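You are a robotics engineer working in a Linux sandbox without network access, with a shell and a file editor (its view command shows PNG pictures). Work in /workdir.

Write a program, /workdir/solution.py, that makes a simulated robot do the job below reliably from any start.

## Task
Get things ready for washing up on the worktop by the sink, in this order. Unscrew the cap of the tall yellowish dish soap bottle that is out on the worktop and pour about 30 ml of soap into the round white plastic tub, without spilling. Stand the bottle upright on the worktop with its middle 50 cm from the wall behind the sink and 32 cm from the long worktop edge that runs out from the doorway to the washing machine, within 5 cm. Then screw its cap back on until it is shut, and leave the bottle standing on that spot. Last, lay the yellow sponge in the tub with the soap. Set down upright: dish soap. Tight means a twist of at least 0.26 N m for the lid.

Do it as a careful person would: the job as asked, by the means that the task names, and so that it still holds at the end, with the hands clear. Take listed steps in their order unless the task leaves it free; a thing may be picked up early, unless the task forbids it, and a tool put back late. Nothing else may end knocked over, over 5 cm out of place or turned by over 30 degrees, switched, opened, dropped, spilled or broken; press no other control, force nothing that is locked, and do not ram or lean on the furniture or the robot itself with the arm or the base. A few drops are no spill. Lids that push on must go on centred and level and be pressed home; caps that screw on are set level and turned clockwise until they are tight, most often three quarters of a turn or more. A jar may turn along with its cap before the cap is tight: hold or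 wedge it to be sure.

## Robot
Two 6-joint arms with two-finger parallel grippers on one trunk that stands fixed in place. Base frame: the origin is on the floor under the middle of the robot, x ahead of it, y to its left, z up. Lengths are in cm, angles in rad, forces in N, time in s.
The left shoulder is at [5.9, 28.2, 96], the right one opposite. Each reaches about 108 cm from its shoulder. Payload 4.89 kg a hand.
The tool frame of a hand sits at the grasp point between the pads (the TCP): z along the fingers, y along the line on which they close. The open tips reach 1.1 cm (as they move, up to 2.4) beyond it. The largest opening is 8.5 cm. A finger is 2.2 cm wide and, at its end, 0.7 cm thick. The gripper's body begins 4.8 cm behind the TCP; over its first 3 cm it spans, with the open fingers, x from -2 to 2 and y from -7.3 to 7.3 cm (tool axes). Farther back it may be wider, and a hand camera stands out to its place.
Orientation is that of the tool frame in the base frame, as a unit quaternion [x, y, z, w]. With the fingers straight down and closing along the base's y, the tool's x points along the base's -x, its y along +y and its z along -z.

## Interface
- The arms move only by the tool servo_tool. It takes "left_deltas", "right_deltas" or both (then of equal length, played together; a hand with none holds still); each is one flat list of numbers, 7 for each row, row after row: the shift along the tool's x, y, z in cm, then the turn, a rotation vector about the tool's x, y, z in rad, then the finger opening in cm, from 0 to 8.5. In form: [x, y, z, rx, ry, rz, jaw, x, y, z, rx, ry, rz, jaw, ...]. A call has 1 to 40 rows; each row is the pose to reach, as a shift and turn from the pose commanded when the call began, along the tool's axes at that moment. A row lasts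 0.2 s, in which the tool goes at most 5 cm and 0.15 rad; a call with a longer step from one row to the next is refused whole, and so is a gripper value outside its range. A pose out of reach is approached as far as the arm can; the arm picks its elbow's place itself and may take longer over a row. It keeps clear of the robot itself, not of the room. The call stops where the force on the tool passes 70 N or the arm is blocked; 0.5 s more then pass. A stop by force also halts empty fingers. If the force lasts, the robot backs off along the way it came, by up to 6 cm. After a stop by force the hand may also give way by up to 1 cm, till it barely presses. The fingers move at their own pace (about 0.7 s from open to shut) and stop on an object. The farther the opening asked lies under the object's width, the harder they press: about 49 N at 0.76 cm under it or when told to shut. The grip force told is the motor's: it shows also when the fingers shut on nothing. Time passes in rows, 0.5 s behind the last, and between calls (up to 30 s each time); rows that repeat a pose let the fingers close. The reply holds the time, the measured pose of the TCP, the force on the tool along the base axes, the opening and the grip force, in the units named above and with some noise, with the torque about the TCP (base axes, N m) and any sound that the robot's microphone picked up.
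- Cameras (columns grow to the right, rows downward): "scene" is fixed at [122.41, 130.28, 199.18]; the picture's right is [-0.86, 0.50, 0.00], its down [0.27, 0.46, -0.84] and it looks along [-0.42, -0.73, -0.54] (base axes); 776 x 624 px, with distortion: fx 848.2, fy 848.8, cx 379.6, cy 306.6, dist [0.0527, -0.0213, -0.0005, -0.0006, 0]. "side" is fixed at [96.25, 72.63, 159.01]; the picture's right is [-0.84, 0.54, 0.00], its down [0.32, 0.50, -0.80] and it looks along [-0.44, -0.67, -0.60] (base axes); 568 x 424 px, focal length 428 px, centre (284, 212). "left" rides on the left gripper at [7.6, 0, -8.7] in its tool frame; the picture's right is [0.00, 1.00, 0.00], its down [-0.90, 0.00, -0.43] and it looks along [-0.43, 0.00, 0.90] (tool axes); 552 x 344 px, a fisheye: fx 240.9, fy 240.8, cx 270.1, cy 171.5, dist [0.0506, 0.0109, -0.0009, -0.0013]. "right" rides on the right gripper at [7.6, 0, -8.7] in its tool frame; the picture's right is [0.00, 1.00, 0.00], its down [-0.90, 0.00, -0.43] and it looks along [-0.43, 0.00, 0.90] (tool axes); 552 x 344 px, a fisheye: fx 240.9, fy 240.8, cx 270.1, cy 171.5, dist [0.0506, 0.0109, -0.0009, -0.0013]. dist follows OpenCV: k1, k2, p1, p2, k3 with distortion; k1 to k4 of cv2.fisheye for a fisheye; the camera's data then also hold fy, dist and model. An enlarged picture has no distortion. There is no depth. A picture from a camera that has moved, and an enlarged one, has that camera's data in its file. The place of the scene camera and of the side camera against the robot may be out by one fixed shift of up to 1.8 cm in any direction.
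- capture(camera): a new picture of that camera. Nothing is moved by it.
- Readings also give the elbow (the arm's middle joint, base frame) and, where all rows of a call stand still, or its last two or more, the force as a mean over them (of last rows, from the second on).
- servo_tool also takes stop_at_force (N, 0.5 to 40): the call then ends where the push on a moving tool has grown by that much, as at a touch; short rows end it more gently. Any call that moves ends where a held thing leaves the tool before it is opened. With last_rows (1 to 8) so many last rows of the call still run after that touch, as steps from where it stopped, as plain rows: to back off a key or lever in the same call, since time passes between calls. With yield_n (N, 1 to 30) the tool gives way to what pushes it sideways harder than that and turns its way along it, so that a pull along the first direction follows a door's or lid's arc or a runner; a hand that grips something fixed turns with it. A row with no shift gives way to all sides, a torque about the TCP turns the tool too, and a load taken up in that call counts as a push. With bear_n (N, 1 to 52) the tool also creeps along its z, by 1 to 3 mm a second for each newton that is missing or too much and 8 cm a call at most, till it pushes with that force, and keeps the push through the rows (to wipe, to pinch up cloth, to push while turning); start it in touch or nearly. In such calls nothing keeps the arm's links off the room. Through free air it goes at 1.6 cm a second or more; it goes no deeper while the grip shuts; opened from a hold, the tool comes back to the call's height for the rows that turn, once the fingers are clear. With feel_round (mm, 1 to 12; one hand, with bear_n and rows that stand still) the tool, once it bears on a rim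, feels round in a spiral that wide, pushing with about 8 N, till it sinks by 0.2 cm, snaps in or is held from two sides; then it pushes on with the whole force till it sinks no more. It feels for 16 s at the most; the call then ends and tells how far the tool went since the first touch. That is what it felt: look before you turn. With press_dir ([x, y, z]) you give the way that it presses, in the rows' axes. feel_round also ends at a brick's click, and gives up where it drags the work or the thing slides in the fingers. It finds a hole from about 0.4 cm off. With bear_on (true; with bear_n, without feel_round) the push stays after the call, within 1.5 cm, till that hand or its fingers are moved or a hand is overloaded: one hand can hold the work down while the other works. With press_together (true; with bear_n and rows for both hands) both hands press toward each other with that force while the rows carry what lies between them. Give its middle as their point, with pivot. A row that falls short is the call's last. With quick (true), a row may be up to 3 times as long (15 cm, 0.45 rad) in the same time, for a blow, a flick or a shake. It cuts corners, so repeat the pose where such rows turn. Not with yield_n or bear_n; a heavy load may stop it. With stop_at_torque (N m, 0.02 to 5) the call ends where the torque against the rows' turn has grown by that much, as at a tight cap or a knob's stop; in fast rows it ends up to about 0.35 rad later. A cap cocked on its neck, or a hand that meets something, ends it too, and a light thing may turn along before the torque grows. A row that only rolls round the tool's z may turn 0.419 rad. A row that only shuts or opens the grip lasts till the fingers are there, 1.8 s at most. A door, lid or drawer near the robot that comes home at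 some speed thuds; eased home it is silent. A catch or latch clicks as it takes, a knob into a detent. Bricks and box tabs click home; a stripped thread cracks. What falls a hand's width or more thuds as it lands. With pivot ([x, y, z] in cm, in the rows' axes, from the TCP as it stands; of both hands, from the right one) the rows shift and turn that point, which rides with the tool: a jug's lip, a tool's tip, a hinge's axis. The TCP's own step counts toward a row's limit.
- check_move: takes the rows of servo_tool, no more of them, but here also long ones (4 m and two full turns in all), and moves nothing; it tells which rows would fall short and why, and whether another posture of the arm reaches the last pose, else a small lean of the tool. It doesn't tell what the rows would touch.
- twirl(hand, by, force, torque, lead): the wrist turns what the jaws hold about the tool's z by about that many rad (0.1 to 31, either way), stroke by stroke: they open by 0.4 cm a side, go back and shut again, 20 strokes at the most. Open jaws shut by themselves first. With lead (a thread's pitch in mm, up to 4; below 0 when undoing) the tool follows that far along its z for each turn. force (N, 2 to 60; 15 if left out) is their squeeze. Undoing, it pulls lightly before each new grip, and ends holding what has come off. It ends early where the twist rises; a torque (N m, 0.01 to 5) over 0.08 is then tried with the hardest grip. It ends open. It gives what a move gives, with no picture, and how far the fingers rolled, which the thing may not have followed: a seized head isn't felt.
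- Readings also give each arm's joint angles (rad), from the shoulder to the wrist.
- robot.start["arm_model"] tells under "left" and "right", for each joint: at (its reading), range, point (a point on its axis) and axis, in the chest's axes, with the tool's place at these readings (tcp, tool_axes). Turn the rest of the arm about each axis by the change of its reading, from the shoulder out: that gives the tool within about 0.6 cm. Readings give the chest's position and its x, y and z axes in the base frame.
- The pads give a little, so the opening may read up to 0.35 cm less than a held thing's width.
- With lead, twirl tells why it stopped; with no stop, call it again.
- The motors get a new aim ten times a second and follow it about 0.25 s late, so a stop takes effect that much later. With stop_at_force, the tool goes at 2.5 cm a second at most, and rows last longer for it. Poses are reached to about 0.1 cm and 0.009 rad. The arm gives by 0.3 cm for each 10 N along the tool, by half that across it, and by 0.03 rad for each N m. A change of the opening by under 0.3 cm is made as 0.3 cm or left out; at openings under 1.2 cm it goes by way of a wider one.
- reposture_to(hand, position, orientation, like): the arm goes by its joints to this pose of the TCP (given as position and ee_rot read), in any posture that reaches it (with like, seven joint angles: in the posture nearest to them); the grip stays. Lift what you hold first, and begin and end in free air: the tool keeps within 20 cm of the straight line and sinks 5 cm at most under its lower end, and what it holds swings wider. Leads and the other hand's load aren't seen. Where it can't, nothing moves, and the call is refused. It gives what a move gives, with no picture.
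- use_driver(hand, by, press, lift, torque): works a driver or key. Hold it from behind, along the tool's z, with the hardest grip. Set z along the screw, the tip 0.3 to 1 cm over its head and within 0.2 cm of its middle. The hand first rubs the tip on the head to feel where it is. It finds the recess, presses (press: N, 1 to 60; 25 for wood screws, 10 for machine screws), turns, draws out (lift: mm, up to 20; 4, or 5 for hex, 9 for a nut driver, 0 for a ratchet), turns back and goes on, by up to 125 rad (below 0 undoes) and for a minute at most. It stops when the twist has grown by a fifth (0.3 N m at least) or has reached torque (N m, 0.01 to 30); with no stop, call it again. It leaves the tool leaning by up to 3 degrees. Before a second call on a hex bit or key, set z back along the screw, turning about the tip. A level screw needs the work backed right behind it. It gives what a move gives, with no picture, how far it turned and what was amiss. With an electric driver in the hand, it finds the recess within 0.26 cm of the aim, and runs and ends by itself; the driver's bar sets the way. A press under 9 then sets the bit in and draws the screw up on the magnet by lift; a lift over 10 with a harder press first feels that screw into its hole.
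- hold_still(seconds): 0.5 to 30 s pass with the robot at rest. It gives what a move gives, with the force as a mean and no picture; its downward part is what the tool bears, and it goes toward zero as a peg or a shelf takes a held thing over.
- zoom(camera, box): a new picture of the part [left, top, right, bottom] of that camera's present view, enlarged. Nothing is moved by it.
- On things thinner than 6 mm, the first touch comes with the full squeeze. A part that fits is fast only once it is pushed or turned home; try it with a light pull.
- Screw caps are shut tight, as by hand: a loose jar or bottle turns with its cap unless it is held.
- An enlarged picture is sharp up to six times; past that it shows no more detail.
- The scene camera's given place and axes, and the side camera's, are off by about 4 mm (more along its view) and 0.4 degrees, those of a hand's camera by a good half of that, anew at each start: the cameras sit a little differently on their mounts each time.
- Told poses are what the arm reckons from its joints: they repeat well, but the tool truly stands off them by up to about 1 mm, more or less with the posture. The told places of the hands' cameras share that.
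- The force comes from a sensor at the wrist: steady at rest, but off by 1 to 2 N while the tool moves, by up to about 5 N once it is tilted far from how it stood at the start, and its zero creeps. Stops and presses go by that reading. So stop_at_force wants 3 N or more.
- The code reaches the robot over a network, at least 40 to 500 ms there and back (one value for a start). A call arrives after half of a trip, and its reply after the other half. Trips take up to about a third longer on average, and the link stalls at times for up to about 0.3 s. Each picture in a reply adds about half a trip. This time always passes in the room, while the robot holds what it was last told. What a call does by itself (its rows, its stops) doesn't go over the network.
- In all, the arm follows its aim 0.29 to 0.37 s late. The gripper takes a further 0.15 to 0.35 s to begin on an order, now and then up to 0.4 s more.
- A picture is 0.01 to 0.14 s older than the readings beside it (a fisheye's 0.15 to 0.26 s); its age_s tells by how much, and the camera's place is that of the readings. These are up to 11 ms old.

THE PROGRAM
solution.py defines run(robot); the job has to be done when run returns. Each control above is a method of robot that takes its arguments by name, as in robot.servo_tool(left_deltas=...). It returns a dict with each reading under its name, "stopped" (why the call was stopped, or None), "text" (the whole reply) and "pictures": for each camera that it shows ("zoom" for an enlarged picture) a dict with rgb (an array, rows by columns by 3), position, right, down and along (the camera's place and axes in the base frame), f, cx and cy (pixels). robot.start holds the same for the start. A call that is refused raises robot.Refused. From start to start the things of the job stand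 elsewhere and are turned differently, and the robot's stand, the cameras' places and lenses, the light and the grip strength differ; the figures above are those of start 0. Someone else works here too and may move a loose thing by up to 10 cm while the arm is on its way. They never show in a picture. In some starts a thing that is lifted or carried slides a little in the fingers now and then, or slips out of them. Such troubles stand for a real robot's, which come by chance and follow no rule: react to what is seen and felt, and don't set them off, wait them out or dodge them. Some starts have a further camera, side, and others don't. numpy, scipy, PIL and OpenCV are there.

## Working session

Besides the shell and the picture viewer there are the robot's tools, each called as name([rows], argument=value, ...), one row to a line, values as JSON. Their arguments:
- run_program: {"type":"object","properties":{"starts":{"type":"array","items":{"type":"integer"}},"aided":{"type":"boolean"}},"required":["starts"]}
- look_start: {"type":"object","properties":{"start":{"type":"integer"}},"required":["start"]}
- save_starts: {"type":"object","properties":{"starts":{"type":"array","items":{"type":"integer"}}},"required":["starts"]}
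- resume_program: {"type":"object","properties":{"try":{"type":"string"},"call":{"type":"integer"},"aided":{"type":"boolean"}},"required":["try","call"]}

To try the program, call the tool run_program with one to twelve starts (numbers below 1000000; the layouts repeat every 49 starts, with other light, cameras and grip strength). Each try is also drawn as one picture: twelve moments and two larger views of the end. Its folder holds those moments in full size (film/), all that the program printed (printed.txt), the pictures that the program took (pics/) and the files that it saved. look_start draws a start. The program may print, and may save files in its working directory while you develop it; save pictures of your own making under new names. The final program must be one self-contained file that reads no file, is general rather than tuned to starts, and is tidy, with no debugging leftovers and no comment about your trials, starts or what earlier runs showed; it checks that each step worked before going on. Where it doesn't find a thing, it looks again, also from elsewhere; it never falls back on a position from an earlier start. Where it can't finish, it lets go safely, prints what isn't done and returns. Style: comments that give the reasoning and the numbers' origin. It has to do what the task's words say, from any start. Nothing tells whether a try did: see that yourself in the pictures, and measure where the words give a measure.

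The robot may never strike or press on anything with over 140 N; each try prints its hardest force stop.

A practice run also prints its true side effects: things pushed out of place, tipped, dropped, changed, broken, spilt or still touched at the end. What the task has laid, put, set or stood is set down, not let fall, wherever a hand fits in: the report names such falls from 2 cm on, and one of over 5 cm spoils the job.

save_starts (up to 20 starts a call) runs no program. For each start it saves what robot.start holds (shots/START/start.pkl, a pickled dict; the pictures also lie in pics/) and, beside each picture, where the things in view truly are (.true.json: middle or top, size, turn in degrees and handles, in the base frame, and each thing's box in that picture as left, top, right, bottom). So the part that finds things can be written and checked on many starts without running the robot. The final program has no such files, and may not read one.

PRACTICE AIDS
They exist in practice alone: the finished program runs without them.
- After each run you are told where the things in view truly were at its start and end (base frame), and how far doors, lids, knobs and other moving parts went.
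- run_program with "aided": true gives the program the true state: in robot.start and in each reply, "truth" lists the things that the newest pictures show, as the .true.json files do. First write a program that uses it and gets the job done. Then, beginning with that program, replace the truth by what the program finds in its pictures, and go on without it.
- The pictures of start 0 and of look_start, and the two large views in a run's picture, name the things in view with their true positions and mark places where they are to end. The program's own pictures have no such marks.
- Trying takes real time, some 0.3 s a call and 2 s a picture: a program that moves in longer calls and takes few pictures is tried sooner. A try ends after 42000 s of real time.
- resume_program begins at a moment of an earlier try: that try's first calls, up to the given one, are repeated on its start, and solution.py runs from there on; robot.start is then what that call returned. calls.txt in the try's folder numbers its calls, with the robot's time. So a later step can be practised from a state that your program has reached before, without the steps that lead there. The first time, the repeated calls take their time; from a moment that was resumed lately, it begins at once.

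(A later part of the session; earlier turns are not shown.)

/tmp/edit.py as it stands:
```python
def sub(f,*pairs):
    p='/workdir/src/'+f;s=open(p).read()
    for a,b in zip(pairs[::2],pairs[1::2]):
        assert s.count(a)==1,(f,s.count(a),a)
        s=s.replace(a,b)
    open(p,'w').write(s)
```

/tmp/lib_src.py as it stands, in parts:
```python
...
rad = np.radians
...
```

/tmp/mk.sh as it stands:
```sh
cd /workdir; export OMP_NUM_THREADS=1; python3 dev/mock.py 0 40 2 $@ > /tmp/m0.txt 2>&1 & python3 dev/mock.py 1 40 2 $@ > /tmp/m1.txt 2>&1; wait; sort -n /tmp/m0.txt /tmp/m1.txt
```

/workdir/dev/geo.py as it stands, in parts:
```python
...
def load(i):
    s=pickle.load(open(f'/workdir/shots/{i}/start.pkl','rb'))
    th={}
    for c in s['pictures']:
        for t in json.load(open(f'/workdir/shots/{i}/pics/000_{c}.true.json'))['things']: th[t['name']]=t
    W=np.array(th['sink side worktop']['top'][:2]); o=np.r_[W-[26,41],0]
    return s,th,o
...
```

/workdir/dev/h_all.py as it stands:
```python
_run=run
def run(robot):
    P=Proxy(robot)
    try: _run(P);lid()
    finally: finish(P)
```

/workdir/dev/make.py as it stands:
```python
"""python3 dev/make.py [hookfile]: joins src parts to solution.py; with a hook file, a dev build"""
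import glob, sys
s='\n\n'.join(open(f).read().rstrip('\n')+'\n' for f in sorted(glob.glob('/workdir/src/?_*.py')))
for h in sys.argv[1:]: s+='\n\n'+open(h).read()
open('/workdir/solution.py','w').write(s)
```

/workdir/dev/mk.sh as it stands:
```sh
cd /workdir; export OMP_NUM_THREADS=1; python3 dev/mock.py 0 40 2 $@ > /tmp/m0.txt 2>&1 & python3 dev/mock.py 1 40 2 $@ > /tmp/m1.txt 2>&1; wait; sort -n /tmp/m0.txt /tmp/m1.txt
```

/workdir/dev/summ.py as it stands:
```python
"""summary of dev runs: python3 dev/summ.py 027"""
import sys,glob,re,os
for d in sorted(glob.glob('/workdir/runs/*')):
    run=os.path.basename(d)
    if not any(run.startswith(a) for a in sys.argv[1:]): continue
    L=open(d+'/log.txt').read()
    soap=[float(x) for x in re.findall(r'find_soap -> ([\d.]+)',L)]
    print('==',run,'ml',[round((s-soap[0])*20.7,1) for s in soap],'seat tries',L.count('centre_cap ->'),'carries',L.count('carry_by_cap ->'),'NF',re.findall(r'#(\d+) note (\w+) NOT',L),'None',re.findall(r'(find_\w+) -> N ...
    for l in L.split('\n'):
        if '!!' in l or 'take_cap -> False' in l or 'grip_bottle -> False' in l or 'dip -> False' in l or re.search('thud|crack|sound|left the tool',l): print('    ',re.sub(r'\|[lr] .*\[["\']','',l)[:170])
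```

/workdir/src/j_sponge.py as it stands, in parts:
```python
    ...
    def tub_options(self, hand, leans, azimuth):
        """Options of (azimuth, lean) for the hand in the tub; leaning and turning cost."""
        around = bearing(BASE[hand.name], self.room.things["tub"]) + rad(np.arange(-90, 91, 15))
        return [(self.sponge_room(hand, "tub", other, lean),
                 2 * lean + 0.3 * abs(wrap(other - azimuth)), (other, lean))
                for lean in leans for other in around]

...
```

```bash
cd /workdir; cat > /tmp/e1.py <<'E'
import sys; sys.path.insert(0,'/tmp')
from edit import sub
sub('j_sponge.py','rad(np.arange(-90, 91, 15))','rad(np.arange(-90, 91, 5))')
E
python3 /tmp/e1.py; export OMP_NUM_THREADS=1; time python3 dev/t_far3.py; python3 - <<'E'
import sys; sys.path.insert(0,'/workdir/dev')
import geo, numpy as np
for i in range(40):
    s,th,o=geo.load(i)
    t=np.array(th['food tub']['centre'])-o
    print(i,o[:2].round(0),t[:2].round(0),round(float(np.hypot(t[0]-32,t[1]-50)),1))
E
```

```text
(38, -50) cols v [27, 31, 35, 39, 43, 47, 51, 55, 59]
32   4   4   4 |   4   4   4 |   4   4   4 |             |             |             |             |             |            
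36   4   4   4 |   4   4   4 |   4   4   4 |             |             |             |             |             |            
40   3   3   3 |   4   4   4 |   3   4   4 |   2   2   2 |             |             |             |             |            
44   2   2   2 |   4   4   4 |   3   4   4 |   2   2   2 |   2   2   2 |             |             |   2   2   2 |   3   3   3
48   1   1   1 |   2   2   2 |   3   3   3 |   2   3   3 |   2   2   2 |   2   2   2 |   2   3   3 |   4   4   4 |   3   4   4
(43, -40) cols v [27, 31, 35, 39, 43, 47, 51, 55, 59]
32   4   4   4 |   4   4   4 |   4   4   4 |             |             |             |             |             |            
36   2   2   2 |   3   3   3 |   4   4   4 |             |             |             |             |             |            
40   2   2   2 |   2   3   3 |   3   3   3 |   2   2   2 |             |             |             |             |            
44   2   2   2 |   2   3   3 |   2   2   2 |   1   1   1 |   1   1   1 |             |             |   3   3   3 |   3   3   3
48  -0   0   0 |   1   2   2 |   1   2   2 |   2   2   2 |   2   2   2 |   2   3   3 |   3   3   3 |   4   4   4 |   4   4   4
(48, -35) cols v [27, 31, 35, 39, 43, 47, 51, 55, 59]
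32   4   4   4 |   4   4   4 |   4   4   4 |             |             |             |             |             |            
36   1   2   2 |   4   4   4 |   4   4   4 |             |             |             |             |             |            
40  -0   0   0 |   2   2   2 |   4   4   4 |   3   3   3 |             |             |             |             |            
44  -1  -1  -1 |   0   1   1 |   1   1   1 |   0   0   0 |   0   0   0 |             |             |   2   3   3 |   3   3   3
48  -5  -5  -5 |  -5  -3  -3 |  -4  -3  -3 |  -1  -1  -1 |   2   2   2 |   2   2   2 |   3   3   3 |   3   3   3 |   3   3   3
(48, -45) cols v [27, 31, 35, 39, 43, 47, 51, 55, 59]
32   4   4   4 |   4   4   4 |   4   4   4 |             |             |             |             |             |            
36   4   4   4 |   4   4   4 |   4   4   4 |             |             |             |             |             |            
40   3   3   3 |   4   4   4 |   3   4   4 |   2   2   2 |             |             |             |             |            
44   2   2   2 |   4   4   4 |   3   4   4 |   2   2   2 |   1   1   1 |             |             |   2   2   2 |   3   3   3
48   1   1   1 |   2   2   2 |   3   3   3 |   2   3   3 |   2   2   2 |   1   2   2 |   3   3   3 |   3   4   4 |   4   4   4
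(53, -40) cols v [27, 31, 35, 39, 43, 47, 51, 55, 59]
32   4   4   4 |   4   4   4 |   4   4   4 |             |             |             |             |             |            
36   4   4   4 |   4   4   4 |   4   4   4 |             |             |             |             |             |            
40   2   3   3 |   3   4   4 |   3   3   3 |   2   2   2 |             |             |             |             |            
44   1   2   2 |   4   4   4 |   3   3   3 |   1   1   1 |  -0   1   1 |             |             |   2   3   3 |   3   3   3
48  -4  -2  -2 |  -1  -1  -1 |  -2  -1  -1 |  -4  -2  -2 |  -2  -1  -1 |   0   0   0 |   2   2   2 |   2   3   3 |   3   3   3
0 [ 48. -35.] [16. 39.] 19.6
1 [ 48. -45.] [20. 34.] 20.4
2 [ 53. -45.] [32. 33.] 17.2
3 [ 48. -35.] [12. 36.] 24.9
4 [ 53. -45.] [18. 54.] 14.6
5 [ 43. -45.] [24. 36.] 16.4
6 [ 48. -45.] [12. 47.] 20.4
7 [ 43. -40.] [11. 41.] 22.6
8 [ 53. -45.] [ 7. 41.] 27.0
9 [ 43. -40.] [16. 33.] 23.7
10 [ 48. -40.] [37. 30.] 20.6
11 [ 48. -35.] [46. 45.] 15.0
12 [ 48. -35.] [18. 39.] 17.6
13 [ 53. -45.] [12. 54.] 20.8
14 [ 48. -45.] [32. 36.] 14.2
15 [ 43. -40.] [34. 31.] 19.5
16 [ 53. -35.] [ 8. 43.] 25.4
17 [ 43. -40.] [ 6. 35.] 29.5
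18 [ 48. -45.] [15. 43.] 18.1
19 [ 48. -45.] [12. 52.] 20.0
20 [ 48. -35.] [40. 30.] 21.4
21 [ 48. -45.] [33. 37.] 13.2
22 [ 48. -40.] [38. 36.] 15.7
23 [ 38. -50.] [47. 27.] 27.5
24 [ 43. -55.] [ 7. 48.] 25.4
25 [ 53. -40.] [35. 36.] 14.0
26 [ 53. -40.] [19. 45.] 14.3
27 [ 48. -35.] [ 7. 52.] 25.5
28 [ 48. -40.] [19. 37.] 18.2
29 [ 53. -40.] [11. 44.] 21.9
30 [ 53. -45.] [18. 39.] 18.1
31 [ 53. -35.] [12. 33.] 26.4
32 [ 48. -40.] [12. 42.] 21.4
33 [ 48. -40.] [15. 34.] 23.5
34 [ 48. -35.] [18. 35.] 20.6
35 [ 48. -45.] [11. 46.] 21.4
36 [ 43. -40.] [18. 52.] 14.3
37 [ 48. -45.] [17. 46.] 15.2
38 [ 48. -35.] [10. 47.] 22.2
39 [ 43. -40.] [12. 37.] 24.4
real	0m36.978s
user	1m12.351s
sys	0m0.284s
```

```bash
cd /workdir; python3 dev/make.py dev/h_log.py dev/h_all.py; time bash dev/mk.sh | tee /tmp/mk.txt | grep -cE "Trouble|Error"; cut -c1-150 /tmp/mk.txt | head -45
```

```text
0
0  [ 48. -35.] b [32. 50.] t [16.  38.6] 1 -0.0 ['lay_sponge', 'pick_sponge'] 323 4.1 
1  [ 48. -45.] b [32. 50.] t [19.9 33.6] 1 -0.0 ['lay_sponge', 'pick_sponge'] 312 3.9 
2  [ 53. -45.] b [32. 50.] t [31.7 32.8] 1 -0.0 ['lay_sponge', 'pick_sponge'] 316 2.7 
3  [ 48. -35.] b [32. 50.] t [11.8 35.5] 1 -0.0 ['lay_sponge', 'pick_sponge'] 316 4.0 
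4  [ 53. -45.] b [32. 50.] t [17.9 53.8] 1 -0.0 ['lay_sponge', 'pick_sponge'] 317 3.0 
5  [ 43. -45.] b [32. 50.] t [24.3 35.5] 1 -0.0 ['lay_sponge', 'pick_sponge'] 313 3.5 
6  [ 48. -45.] b [32. 50.] t [11.9 46.7] 0 -0.0 ['lay_sponge', 'pick_sponge'] 292 2.6 
7  [ 43. -40.] b [32. 50.] t [11.4 40.7] 1 -0.0 ['lay_sponge', 'pick_sponge'] 319 3.9 
8  [ 53. -45.] b [32. 50.] t [ 6.7 40.7] 1 -0.0 ['lay_sponge', 'pick_sponge'] 326 2.9 
9  [ 43. -40.] b [32. 50.] t [15.9 32.6] 0 -0.0 ['lay_sponge', 'pick_sponge'] 295 2.9 
10  [ 48. -40.] b [32. 50.] t [37.1 30. ] 1 -0.0 ['lay_sponge', 'pick_sponge'] 314 2.5 
11  [ 48. -35.] b [32. 50.] t [46.1 44.9] 1 -0.0 ['lay_sponge', 'pick_sponge'] 314 3.2 
12  [ 48. -35.] b [32. 50.] t [18.3 38.9] 1 -0.0 ['lay_sponge', 'pick_sponge'] 319 3.3 
13  [ 53. -45.] b [32. 50.] t [11.5 53.7] 1 -0.0 ['lay_sponge', 'pick_sponge'] 324 3.0 
14  [ 48. -45.] b [32. 50.] t [32.1 35.8] 1 -0.0 ['lay_sponge', 'pick_sponge'] 316 2.5 
15  [ 43. -40.] b [32. 50.] t [34.2 30.6] 0 -0.0 ['lay_sponge', 'pick_sponge'] 301 2.7 
16  [ 53. -35.] b [32. 50.] t [ 7.5 43.3] 1 -0.0 ['lay_sponge', 'pick_sponge'] 318 3.1 
17  [ 43. -40.] b [32. 50.] t [ 6.5 35.1] 1 -0.0 ['lay_sponge', 'pick_sponge'] 321 3.7 
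18  [ 48. -45.] b [32. 50.] t [15.1 43.4] 0 -0.0 ['lay_sponge', 'pick_sponge'] 299 2.6 
19  [ 48. -45.] b [32. 50.] t [12.2 52.5] 1 -0.0 ['lay_sponge', 'pick_sponge'] 315 3.0 
20  [ 48. -35.] b [32. 50.] t [39.7 30. ] 1 -0.0 ['lay_sponge', 'pick_sponge'] 321 2.5 
21  [ 48. -45.] b [32. 50.] t [33.  36.8] 1 -0.0 ['lay_sponge', 'pick_sponge'] 317 2.5 
22  [ 48. -40.] b [32. 50.] t [37.9 35.5] 1 -0.0 ['lay_sponge', 'pick_sponge'] 314 2.4 
23  [ 38. -50.] b [32. 50.] t [47.2 27.1] 1 -0.3 ['lay_sponge', 'settle_sponge', 'lower'] 326 3.3 
24  [ 43. -55.] b [32. 50.] t [ 6.7 48.4] 1 -0.0 ['lay_sponge', 'pick_sponge'] 323 2.8 
25  [ 53. -40.] b [32. 50.] t [34.7 36.3] 1 -0.0 ['lay_sponge', 'pick_sponge'] 320 2.6 
26  [ 53. -40.] b [32. 50.] t [18.6 45.1] 0 -0.0 ['lay_sponge', 'pick_sponge'] 293 2.5 
27  [ 48. -35.] b [32. 50.] t [ 6.6 52.5] 1 -0.0 ['lay_sponge', 'pick_sponge'] 322 3.6 
28  [ 48. -40.] b [32. 50.] t [18.8 37.4] 1 -0.0 ['lay_sponge', 'pick_sponge'] 317 3.4 
29  [ 53. -40.] b [32. 50.] t [10.9 44. ] 1 -0.0 ['lay_sponge', 'pick_sponge'] 320 3.2 
30  [ 53. -45.] b [32. 50.] t [17.9 38.6] 1 -0.0 ['lay_sponge', 'pick_sponge'] 326 3.1 
31  [ 53. -35.] b [32. 50.] t [11.6 33.3] 1 -0.0 ['lay_sponge', 'pick_sponge'] 324 3.1 
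32  [ 48. -40.] b [32. 50.] t [12.2 41.8] 1 -0.0 ['lay_sponge', 'pick_sponge'] 319 3.2 
33  [ 48. -40.] b [32. 50.] t [15.2 33.5] 1 -0.0 ['lay_sponge', 'pick_sponge'] 319 3.2 
34  [ 48. -35.] b [32. 50.] t [18.2 34.7] 1 -0.0 ['lay_sponge', 'pick_sponge'] 319 3.2 
35  [ 48. -45.] b [32. 50.] t [11.1 45.5] 1 -0.0 ['lay_sponge', 'pick_sponge'] 325 3.1 
36  [ 43. -40.] b [32. 50.] t [17.9 52.4] 0 -0.0 ['lay_sponge', 'pick_sponge'] 295 3.1 
37  [ 48. -45.] b [32. 50.] t [17.4 45.7] 1 -0.0 ['lay_sponge', 'pick_sponge'] 317 3.0 
38  [ 48. -35.] b [32. 50.] t [10.  46.8] 1 -0.0 ['lay_sponge', 'pick_sponge'] 317 3.3 
39  [ 43. -40.] b [32. 50.] t [11.5 36.7] 1 -0.0 ['lay_sponge', 'pick_sponge'] 313 3.3 
real	1m5.081s
user	2m3.179s
sys	0m0.220s
```

run_program(starts=[354,403,353,363,366,365,357,364,368,345,358,347])

```text
start 354: the program ran to its end; ended at 404 s after 172 calls; force stops 0; side effects: none; picture: runs/037_start354/film.png
truly, at the start (base frame, cm): dish soap middle [76.6, 35.1, 101.0], turned 59.0 degrees; food tub middle [94.1, 9.9, 93.5], turned -41.0 degrees; sink side worktop top [74.0, 6.0, 90.0], turned 180.0 degrees; sponge middle [65.0, -23.5, 93.0]; lid middle [76.6, 35.1, 111.5], turned 59.0 degrees; cleaning cloth middle [63.5, -21.9, 90.7], its own corners [[73.4, -10.7, 90.4], [71.1, -16.3, 90.8], [61.7, -32.4, 90.2], [71.9, -31.3, 90.3]], 60% lying open
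truly, at the end (base frame, cm): dish soap middle [79.7, 14.7, 101.0], turned 19.0 degrees; food tub middle [94.0, 10.3, 93.5], turned -40.0 degrees; sink side worktop top [74.0, 6.0, 90.0], turned 180.0 degrees; sponge middle [93.9, 10.4, 93.5]; cleaning cloth middle [63.7, -22.0, 90.7], its own corners [[73.5, -10.6, 90.4], [71.3, -16.4, 90.8], [61.8, -32.4, 90.2], [72.1, -31.4, 90.3]], 60% lying open
truly, parts that move: coffee mill crank turns from 0 (shut) to 360 (open) degrees: -0 at the start, -0 to -0 on the way, -0 at the end; citrus press lever turns from 0 (shut) to 76 (open) degrees: -0 at the start, -0 to -0 on the way, -0 at the end; coffee mill drawer slides from 0 (shut) to 75 (open) mm: -0 at the start, -0 to -0 on the way, -0 at the end; bread grater crank turns from 0 (shut) to 360 (open) degrees: -0 at the start, -0 to -0 on the way, -0 at the end; spray trigger turns from 0 (shut) to 20 (open) degrees: -0 at the start, -0 to -0 on the way, -0 at the end
Done, with 31 ml poured.

start 403: the program ran to its end; ended at 410 s after 176 calls; force stops 0; side effects: none; picture: runs/037_start403/film.png
truly, at the start (base frame, cm): dish soap middle [76.6, 35.1, 101.0], turned 59.0 degrees; food tub middle [94.1, 9.9, 93.5], turned -41.0 degrees; sink side worktop top [74.0, 6.0, 90.0], turned 180.0 degrees; sponge middle [65.0, -23.5, 93.0]
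truly, at the end (base frame, cm): dish soap middle [80.2, 14.3, 101.0], turned 19.0 degrees; food tub middle [94.0, 10.5, 93.5], turned -41.0 degrees; sink side worktop top [74.0, 6.0, 90.0], turned 180.0 degrees; sponge middle [94.0, 10.6, 93.3]; cleaning cloth middle [63.5, -22.0, 90.7], its own corners [[73.4, -10.6, 90.4], [71.0, -16.3, 90.8], [61.6, -32.4, 90.2], [71.8, -31.4, 90.3]], 60% lying open
truly, parts that move: coffee mill crank turns from 0 (shut) to 360 (open) degrees: -0 at the start, -0 to -0 on the way, -0 at the end; citrus press lever turns from 0 (shut) to 76 (open) degrees: -0 at the start, -0 to -0 on the way, -0 at the end; coffee mill drawer slides from 0 (shut) to 75 (open) mm: -0 at the start, -0 to -0 on the way, -0 at the end; bread grater crank turns from 0 (shut) to 360 (open) degrees: -0 at the start, -0 to -0 on the way, -0 at the end; spray trigger turns from 0 (shut) to 20 (open) degrees: -0 at the start, -0 to -0 on the way, -0 at the end
Done, with 30 ml poured.

start 353: the program ran to its end; ended at 389 s after 170 calls; force stops 0; side effects: none; picture: runs/037_start353/film.png
truly, at the start (base frame, cm): dish soap middle [78.5, 31.0, 101.0], turned -178.0 degrees; food tub middle [85.1, -10.0, 93.5], turned 23.0 degrees; sink side worktop top [74.0, 1.0, 90.0], turned 180.0 degrees; sponge middle [65.0, -28.5, 93.0]; cleaning cloth middle [63.5, -26.9, 90.7], its own corners [[73.4, -15.7, 90.4], [71.1, -21.3, 90.8], [61.7, -37.4, 90.2], [71.9, -36.3, 90.3]], 60% lying open
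truly, at the end (base frame, cm): dish soap middle [79.8, 9.9, 101.0], turned -155.0 degrees; food tub middle [84.5, -9.8, 93.5], turned 24.0 degrees; sink side worktop top [74.0, 1.0, 90.0], turned 180.0 degrees; sponge middle [84.5, -9.7, 93.3]; cleaning cloth middle [63.5, -27.0, 90.7], its own corners [[73.4, -15.6, 90.4], [71.1, -21.3, 90.8], [61.7, -37.4, 90.2], [71.9, -36.4, 90.3]], 60% lying open
truly, parts that move: coffee mill crank turns from 0 (shut) to 360 (open) degrees: -0 at the start, -0 to -0 on the way, -0 at the end; citrus press lever turns from 0 (shut) to 76 (open) degrees: -0 at the start, -0 to -0 on the way, -0 at the end; coffee mill drawer slides from 0 (shut) to 75 (open) mm: -0 at the start, -0 to -0 on the way, -0 at the end; bread grater crank turns from 0 (shut) to 360 (open) degrees: -0 at the start, -0 to -0 on the way, -0 at the end; spray trigger turns from 0 (shut) to 20 (open) degrees: -0 at the start, -0 to -0 on the way, -0 at the end
Done, with 30 ml poured.

start 363: the program ran to its end; ended at 371 s after 170 calls; force stops 0; side effects: none; picture: runs/037_start363/film.png
truly, at the start (base frame, cm): dish soap middle [68.4, 47.9, 101.0], turned 83.0 degrees; food tub middle [87.7, -5.0, 93.5], turned 119.0 degrees; sink side worktop top [74.0, 6.0, 90.0], turned 180.0 degrees; sponge middle [65.0, -23.5, 93.0]; lid middle [68.4, 47.9, 111.5], turned 83.0 degrees
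truly, at the end (base frame, cm): dish soap middle [79.9, 14.8, 101.0], turned 17.0 degrees; food tub middle [87.6, -4.9, 93.5], turned 120.0 degrees; sink side worktop top [74.0, 6.0, 90.0], turned 180.0 degrees; sponge middle [87.5, -4.9, 93.5]; cleaning cloth middle [63.3, -22.0, 90.7], its own corners [[73.4, -10.7, 90.4], [70.9, -16.5, 90.8], [61.4, -32.4, 90.2], [71.6, -31.5, 90.3]], 60% lying open
truly, parts that move: coffee mill crank turns from 0 (shut) to 360 (open) degrees: -0 at the start, -0 to -0 on the way, -0 at the end; coffee mill drawer slides from 0 (shut) to 75 (open) mm: -0 at the start, -0 to -0 on the way, -0 at the end; citrus press lever turns from 0 (shut) to 76 (open) degrees: -0 at the start, -0 to -0 on the way, -0 at the end; bread grater crank turns from 0 (shut) to 360 (open) degrees: -0 at the start, -0 to -0 on the way, -0 at the end; spray trigger turns from 0 (shut) to 20 (open) degrees: -0 at the start, -0 to -0 on the way, -0 at the end
Done, with 29 ml poured.

start 366: the program ran to its end; ended at 381 s after 174 calls; force stops 0; side effects: none; picture: runs/037_start366/film.png
truly, at the start (base frame, cm): dish soap middle [63.0, 29.4, 101.0], turned -22.0 degrees; food tub middle [85.2, -22.9, 93.5], turned 1.0 degrees; sink side worktop top [64.0, -9.0, 90.0], turned 180.0 degrees; sponge middle [55.0, -38.5, 93.0]; lid middle [63.0, 29.4, 111.5], turned -22.0 degrees
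truly, at the end (base frame, cm): dish soap middle [70.2, 0.3, 101.0], turned 14.0 degrees; food tub middle [84.8, -22.5, 93.5], turned -2.0 degrees; sink side worktop top [64.0, -9.0, 90.0], turned 180.0 degrees; sponge middle [84.7, -22.6, 94.0]; lid middle [70.2, 0.3, 111.6], turned 38.0 degrees
truly, parts that move: coffee mill crank turns from 0 (shut) to 360 (open) degrees: -0 at the start, -0 to -0 on the way, -0 at the end; citrus press lever turns from 0 (shut) to 76 (open) degrees: -0 at the start, -0 to -0 on the way, -0 at the end; coffee mill drawer slides from 0 (shut) to 75 (open) mm: -0 at the start, -0 to -0 on the way, -0 at the end; bread grater crank turns from 0 (shut) to 360 (open) degrees: -0 at the start, -0 to -0 on the way, -0 at the end; spray trigger turns from 0 (shut) to 20 (open) degrees: -0 at the start, -0 to -0 on the way, -0 at the end
Done, with 31 ml poured.

start 365: the program ran to its end; ended at 390 s after 170 calls; force stops 0; side effects: none; picture: runs/037_start365/film.png
truly, at the start (base frame, cm): dish soap middle [60.6, 31.2, 101.0], turned 0.0 degrees; food tub middle [85.9, -4.5, 93.5], turned -113.0 degrees; sink side worktop top [74.0, 1.0, 90.0], turned 180.0 degrees; sponge middle [65.0, -28.5, 93.0]; lid middle [60.6, 31.2, 111.5], turned 0.0 degrees
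truly, at the end (base frame, cm): dish soap middle [79.5, 10.0, 101.0], turned 25.0 degrees; food tub middle [85.2, -4.2, 93.5], turned -113.0 degrees; sink side worktop top [74.0, 1.0, 90.0], turned 180.0 degrees; sponge middle [85.2, -4.1, 93.3]; cleaning cloth middle [63.4, -27.0, 90.7], its own corners [[73.4, -15.6, 90.4], [71.0, -21.3, 90.8], [61.6, -37.4, 90.2], [71.8, -36.4, 90.3]], 60% lying open
truly, parts that move: coffee mill crank turns from 0 (shut) to 360 (open) degrees: -0 at the start, -0 to -0 on the way, -0 at the end; coffee mill drawer slides from 0 (shut) to 75 (open) mm: -0 at the start, -0 to -0 on the way, -0 at the end; citrus press lever turns from 0 (shut) to 76 (open) degrees: -0 at the start, -0 to -0 on the way, -0 at the end; bread grater crank turns from 0 (shut) to 360 (open) degrees: -0 at the start, -0 to -0 on the way, -0 at the end; spray trigger turns from 0 (shut) to 20 (open) degrees: -0 at the start, -0 to -0 on the way, -0 at the end
Done, with 29 ml poured.

start 357: the program ran to its end; ended at 385 s after 170 calls; force stops 0; side effects: none; picture: runs/037_start357/film.png
truly, at the start (base frame, cm): dish soap middle [66.0, 28.7, 101.0], turned 107.0 degrees; food tub middle [80.1, -9.2, 93.5], turned 0.0 degrees; sink side worktop top [74.0, -4.0, 90.0], turned 180.0 degrees; sponge middle [65.0, -33.5, 93.0]; lid middle [66.0, 28.7, 111.5], turned 107.0 degrees; cleaning cloth middle [63.5, -31.9, 90.7], its own corners [[73.4, -20.7, 90.4], [71.1, -26.3, 90.8], [61.7, -42.4, 90.2], [71.9, -41.3, 90.3]], 60% lying open
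truly, at the end (base frame, cm): dish soap middle [80.3, 5.5, 101.0], turned 13.0 degrees; food tub middle [79.9, -9.2, 93.5], turned -1.0 degrees; sink side worktop top [74.0, -4.0, 90.0], turned 180.0 degrees; sponge middle [79.8, -9.2, 92.7]; cleaning cloth middle [63.4, -31.9, 90.7], its own corners [[73.4, -20.6, 90.4], [71.0, -26.3, 90.8], [61.6, -42.4, 90.2], [71.8, -41.3, 90.3]], 60% lying open
truly, parts that move: coffee mill crank turns from 0 (shut) to 360 (open) degrees: -0 at the start, -0 to -0 on the way, -0 at the end; citrus press lever turns from 0 (shut) to 76 (open) degrees: -0 at the start, -0 to -0 on the way, -0 at the end; coffee mill drawer slides from 0 (shut) to 75 (open) mm: -0 at the start, -0 to -0 on the way, -0 at the end; bread grater crank turns from 0 (shut) to 360 (open) degrees: -0 at the start, -0 to -0 on the way, -0 at the end; spray trigger turns from 0 (shut) to 20 (open) degrees: -0 at the start, -0 to -0 on the way, -0 at the end
Done, with 30 ml poured.

start 364: the program ran to its end; ended at 388 s after 170 calls; force stops 0; side effects: none; picture: runs/037_start364/film.png
truly, at the start (base frame, cm): dish soap middle [70.5, 33.2, 101.0], turned 87.0 degrees; food tub middle [81.0, -8.2, 93.5], turned -174.0 degrees; sink side worktop top [74.0, -4.0, 90.0], turned -180.0 degrees; sponge middle [65.0, -33.5, 93.0]; lid middle [70.5, 33.2, 111.5], turned 87.0 degrees
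truly, at the end (base frame, cm): dish soap middle [79.2, 5.4, 101.0], turned 14.0 degrees; food tub middle [80.6, -8.3, 93.5], turned -174.0 degrees; sink side worktop top [74.0, -4.0, 90.0], turned -180.0 degrees; sponge middle [80.5, -8.3, 93.2]; cleaning cloth middle [63.7, -32.0, 90.7], its own corners [[73.5, -20.5, 90.4], [71.2, -26.3, 90.8], [61.8, -42.3, 90.2], [72.1, -41.3, 90.3]], 60% lying open; lid middle [79.2, 5.4, 111.6], turned 52.0 degrees
truly, parts that move: coffee mill crank turns from 0 (shut) to 360 (open) degrees: -0 at the start, -0 to -0 on the way, -0 at the end; citrus press lever turns from 0 (shut) to 76 (open) degrees: -0 at the start, -0 to -0 on the way, -0 at the end; coffee mill drawer slides from 0 (shut) to 75 (open) mm: -0 at the start, -0 to -0 on the way, -0 at the end; spray trigger turns from 0 (shut) to 20 (open) degrees: -0 at the start, -0 to -0 on the way, -0 at the end
Done, with 30 ml poured.

start 368: the program ran to its end; ended at 373 s after 170 calls; force stops 0; side effects: none; picture: runs/037_start368/film.png
truly, at the start (base frame, cm): dish soap middle [70.2, 40.8, 101.0], turned -100.0 degrees; food tub middle [87.7, -3.7, 93.5], turned 110.0 degrees; sink side worktop top [79.0, 1.0, 90.0], turned -180.0 degrees; sponge middle [70.0, -28.5, 93.0]
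truly, at the end (base frame, cm): dish soap middle [84.2, 10.2, 101.0], turned -158.0 degrees; food tub middle [87.3, -3.6, 93.5], turned 110.0 degrees; sink side worktop top [79.0, 1.0, 90.0], turned -180.0 degrees; sponge middle [87.3, -3.6, 92.8]; cleaning cloth middle [68.4, -26.9, 90.7], its own corners [[78.4, -15.6, 90.4], [76.0, -21.2, 90.8], [66.6, -37.3, 90.2], [76.8, -36.3, 90.3]], 60% lying open
truly, parts that move: coffee mill crank turns from 0 (shut) to 360 (open) degrees: -0 at the start, -0 to -0 on the way, -0 at the end; coffee mill drawer slides from 0 (shut) to 75 (open) mm: -0 at the start, -0 to -0 on the way, -0 at the end; citrus press lever turns from 0 (shut) to 76 (open) degrees: -0 at the start, -0 to -0 on the way, -0 at the end; bread grater crank turns from 0 (shut) to 360 (open) degrees: -0 at the start, -0 to -0 on the way, -0 at the end; spray trigger turns from 0 (shut) to 20 (open) degrees: -0 at the start, -0 to -0 on the way, -0 at the end
Done, with 30 ml poured.

start 345: the program ran to its end; ended at 396 s after 170 calls; force stops 0; side effects: none; picture: runs/037_start345/film.png
truly, at the start (base frame, cm): dish soap middle [60.3, 23.2, 101.0], turned 170.0 degrees; food tub middle [84.7, -12.2, 93.5], turned -88.0 degrees; sink side worktop top [79.0, -4.0, 90.0], turned 180.0 degrees; sponge middle [70.0, -33.5, 93.0]; lid middle [60.3, 23.2, 111.5], turned 170.0 degrees; cleaning cloth middle [68.5, -31.9, 90.7], its own corners [[78.4, -20.7, 90.4], [76.1, -26.3, 90.8], [66.7, -42.4, 90.2], [76.9, -41.4, 90.3]], 60% lying open
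truly, at the end (base frame, cm): dish soap middle [84.6, 5.0, 101.0], turned -160.0 degrees; food tub middle [84.5, -12.1, 93.5], turned -88.0 degrees; sink side worktop top [79.0, -4.0, 90.0], turned 180.0 degrees; sponge middle [84.5, -12.0, 92.8]; cleaning cloth middle [68.7, -32.0, 90.7], its own corners [[78.5, -20.6, 90.4], [76.2, -26.4, 90.8], [66.8, -42.4, 90.2], [77.1, -41.4, 90.3]], 61% lying open
truly, parts that move: coffee mill crank turns from 0 (shut) to 360 (open) degrees: -0 at the start, -0 to -0 on the way, -0 at the end; coffee mill drawer slides from 0 (shut) to 75 (open) mm: -0 at the start, -0 to -0 on the way, -0 at the end; spray trigger turns from 0 (shut) to 20 (open) degrees: -0 at the start, -0 to -0 on the way, -0 at the end; citrus press lever turns from 0 (shut) to 76 (open) degrees: -0 at the start, -0 to -0 on the way, -0 at the end
Done, with 33 ml poured.

start 358: the program ran to its end; ended at 361 s after 156 calls; force stops 0; side effects: none; picture: runs/037_start358/film.png
truly, at the start (base frame, cm): dish soap middle [51.1, 41.5, 101.0], turned 54.0 degrees; food tub middle [77.2, -9.4, 93.5], turned 178.0 degrees; sink side worktop top [69.0, 1.0, 90.0], turned 180.0 degrees; sponge middle [60.0, -28.5, 93.0]; lid middle [51.1, 41.5, 111.5], turned 54.0 degrees
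truly, at the end (base frame, cm): dish soap middle [74.7, 10.5, 101.0], turned 27.0 degrees; food tub middle [77.0, -9.0, 93.5], turned 178.0 degrees; sink side worktop top [69.0, 1.0, 90.0], turned 180.0 degrees; sponge middle [77.1, -8.9, 93.6]; cleaning cloth middle [58.4, -26.9, 90.7], its own corners [[68.4, -15.6, 90.4], [65.9, -21.3, 90.8], [56.5, -37.4, 90.2], [66.8, -36.3, 90.3]], 60% lying open; full kitchen roll middle [74.2, -30.5, 100.7], turned 180.0 degrees; lid middle [74.7, 10.5, 111.6], turned 52.0 degrees
truly, parts that move: coffee mill crank turns from 0 (shut) to 360 (open) degrees: -0 at the start, -0 to -0 on the way, -0 at the end; coffee mill drawer slides from 0 (shut) to 75 (open) mm: -0 at the start, -0 to -0 on the way, -0 at the end; bread grater crank turns from 0 (shut) to 360 (open) degrees: -0 at the start, -0 to -0 on the way, -0 at the end; spray trigger turns from 0 (shut) to 20 (open) degrees: -0 at the start, -0 to -0 on the way, -0 at the end; citrus press lever turns from 0 (shut) to 76 (open) degrees: -0 at the start, -0 to -0 on the way, -0 at the end
Done, with 30 ml poured.

start 347: the program ran to its end; ended at 368 s after 170 calls; force stops 0; side effects: none; picture: runs/037_start347/film.png
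truly, at the start (base frame, cm): dish soap middle [79.4, 29.9, 101.0], turned -139.0 degrees; food tub middle [70.9, 8.8, 93.5], turned 148.0 degrees; sink side worktop top [79.0, -4.0, 90.0], turned 180.0 degrees; sponge middle [70.0, -33.5, 93.0]; cleaning cloth middle [68.5, -31.9, 90.7], its own corners [[78.4, -20.7, 90.4], [76.1, -26.3, 90.8], [66.7, -42.4, 90.2], [76.9, -41.4, 90.3]], 60% lying open
truly, at the end (base frame, cm): dish soap middle [85.1, 4.9, 101.0], turned -161.0 degrees; food tub middle [70.8, 8.9, 93.5], turned 148.0 degrees; sink side worktop top [79.0, -4.0, 90.0], turned 180.0 degrees; sponge middle [70.8, 8.9, 92.7]; cleaning cloth middle [68.3, -32.0, 90.7], its own corners [[78.4, -20.7, 90.4], [75.9, -26.4, 90.8], [66.4, -42.4, 90.2], [76.6, -41.4, 90.3]], 60% lying open
truly, parts that move: coffee mill crank turns from 0 (shut) to 360 (open) degrees: -0 at the start, -0 to -0 on the way, -0 at the end; citrus press lever turns from 0 (shut) to 76 (open) degrees: -0 at the start, -0 to -0 on the way, -0 at the end; coffee mill drawer slides from 0 (shut) to 75 (open) mm: -0 at the start, -0 to -0 on the way, -0 at the end; spray trigger turns from 0 (shut) to 20 (open) degrees: -0 at the start, -0 to -0 on the way, -0 at the end
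Done, with 29 ml poured.
```

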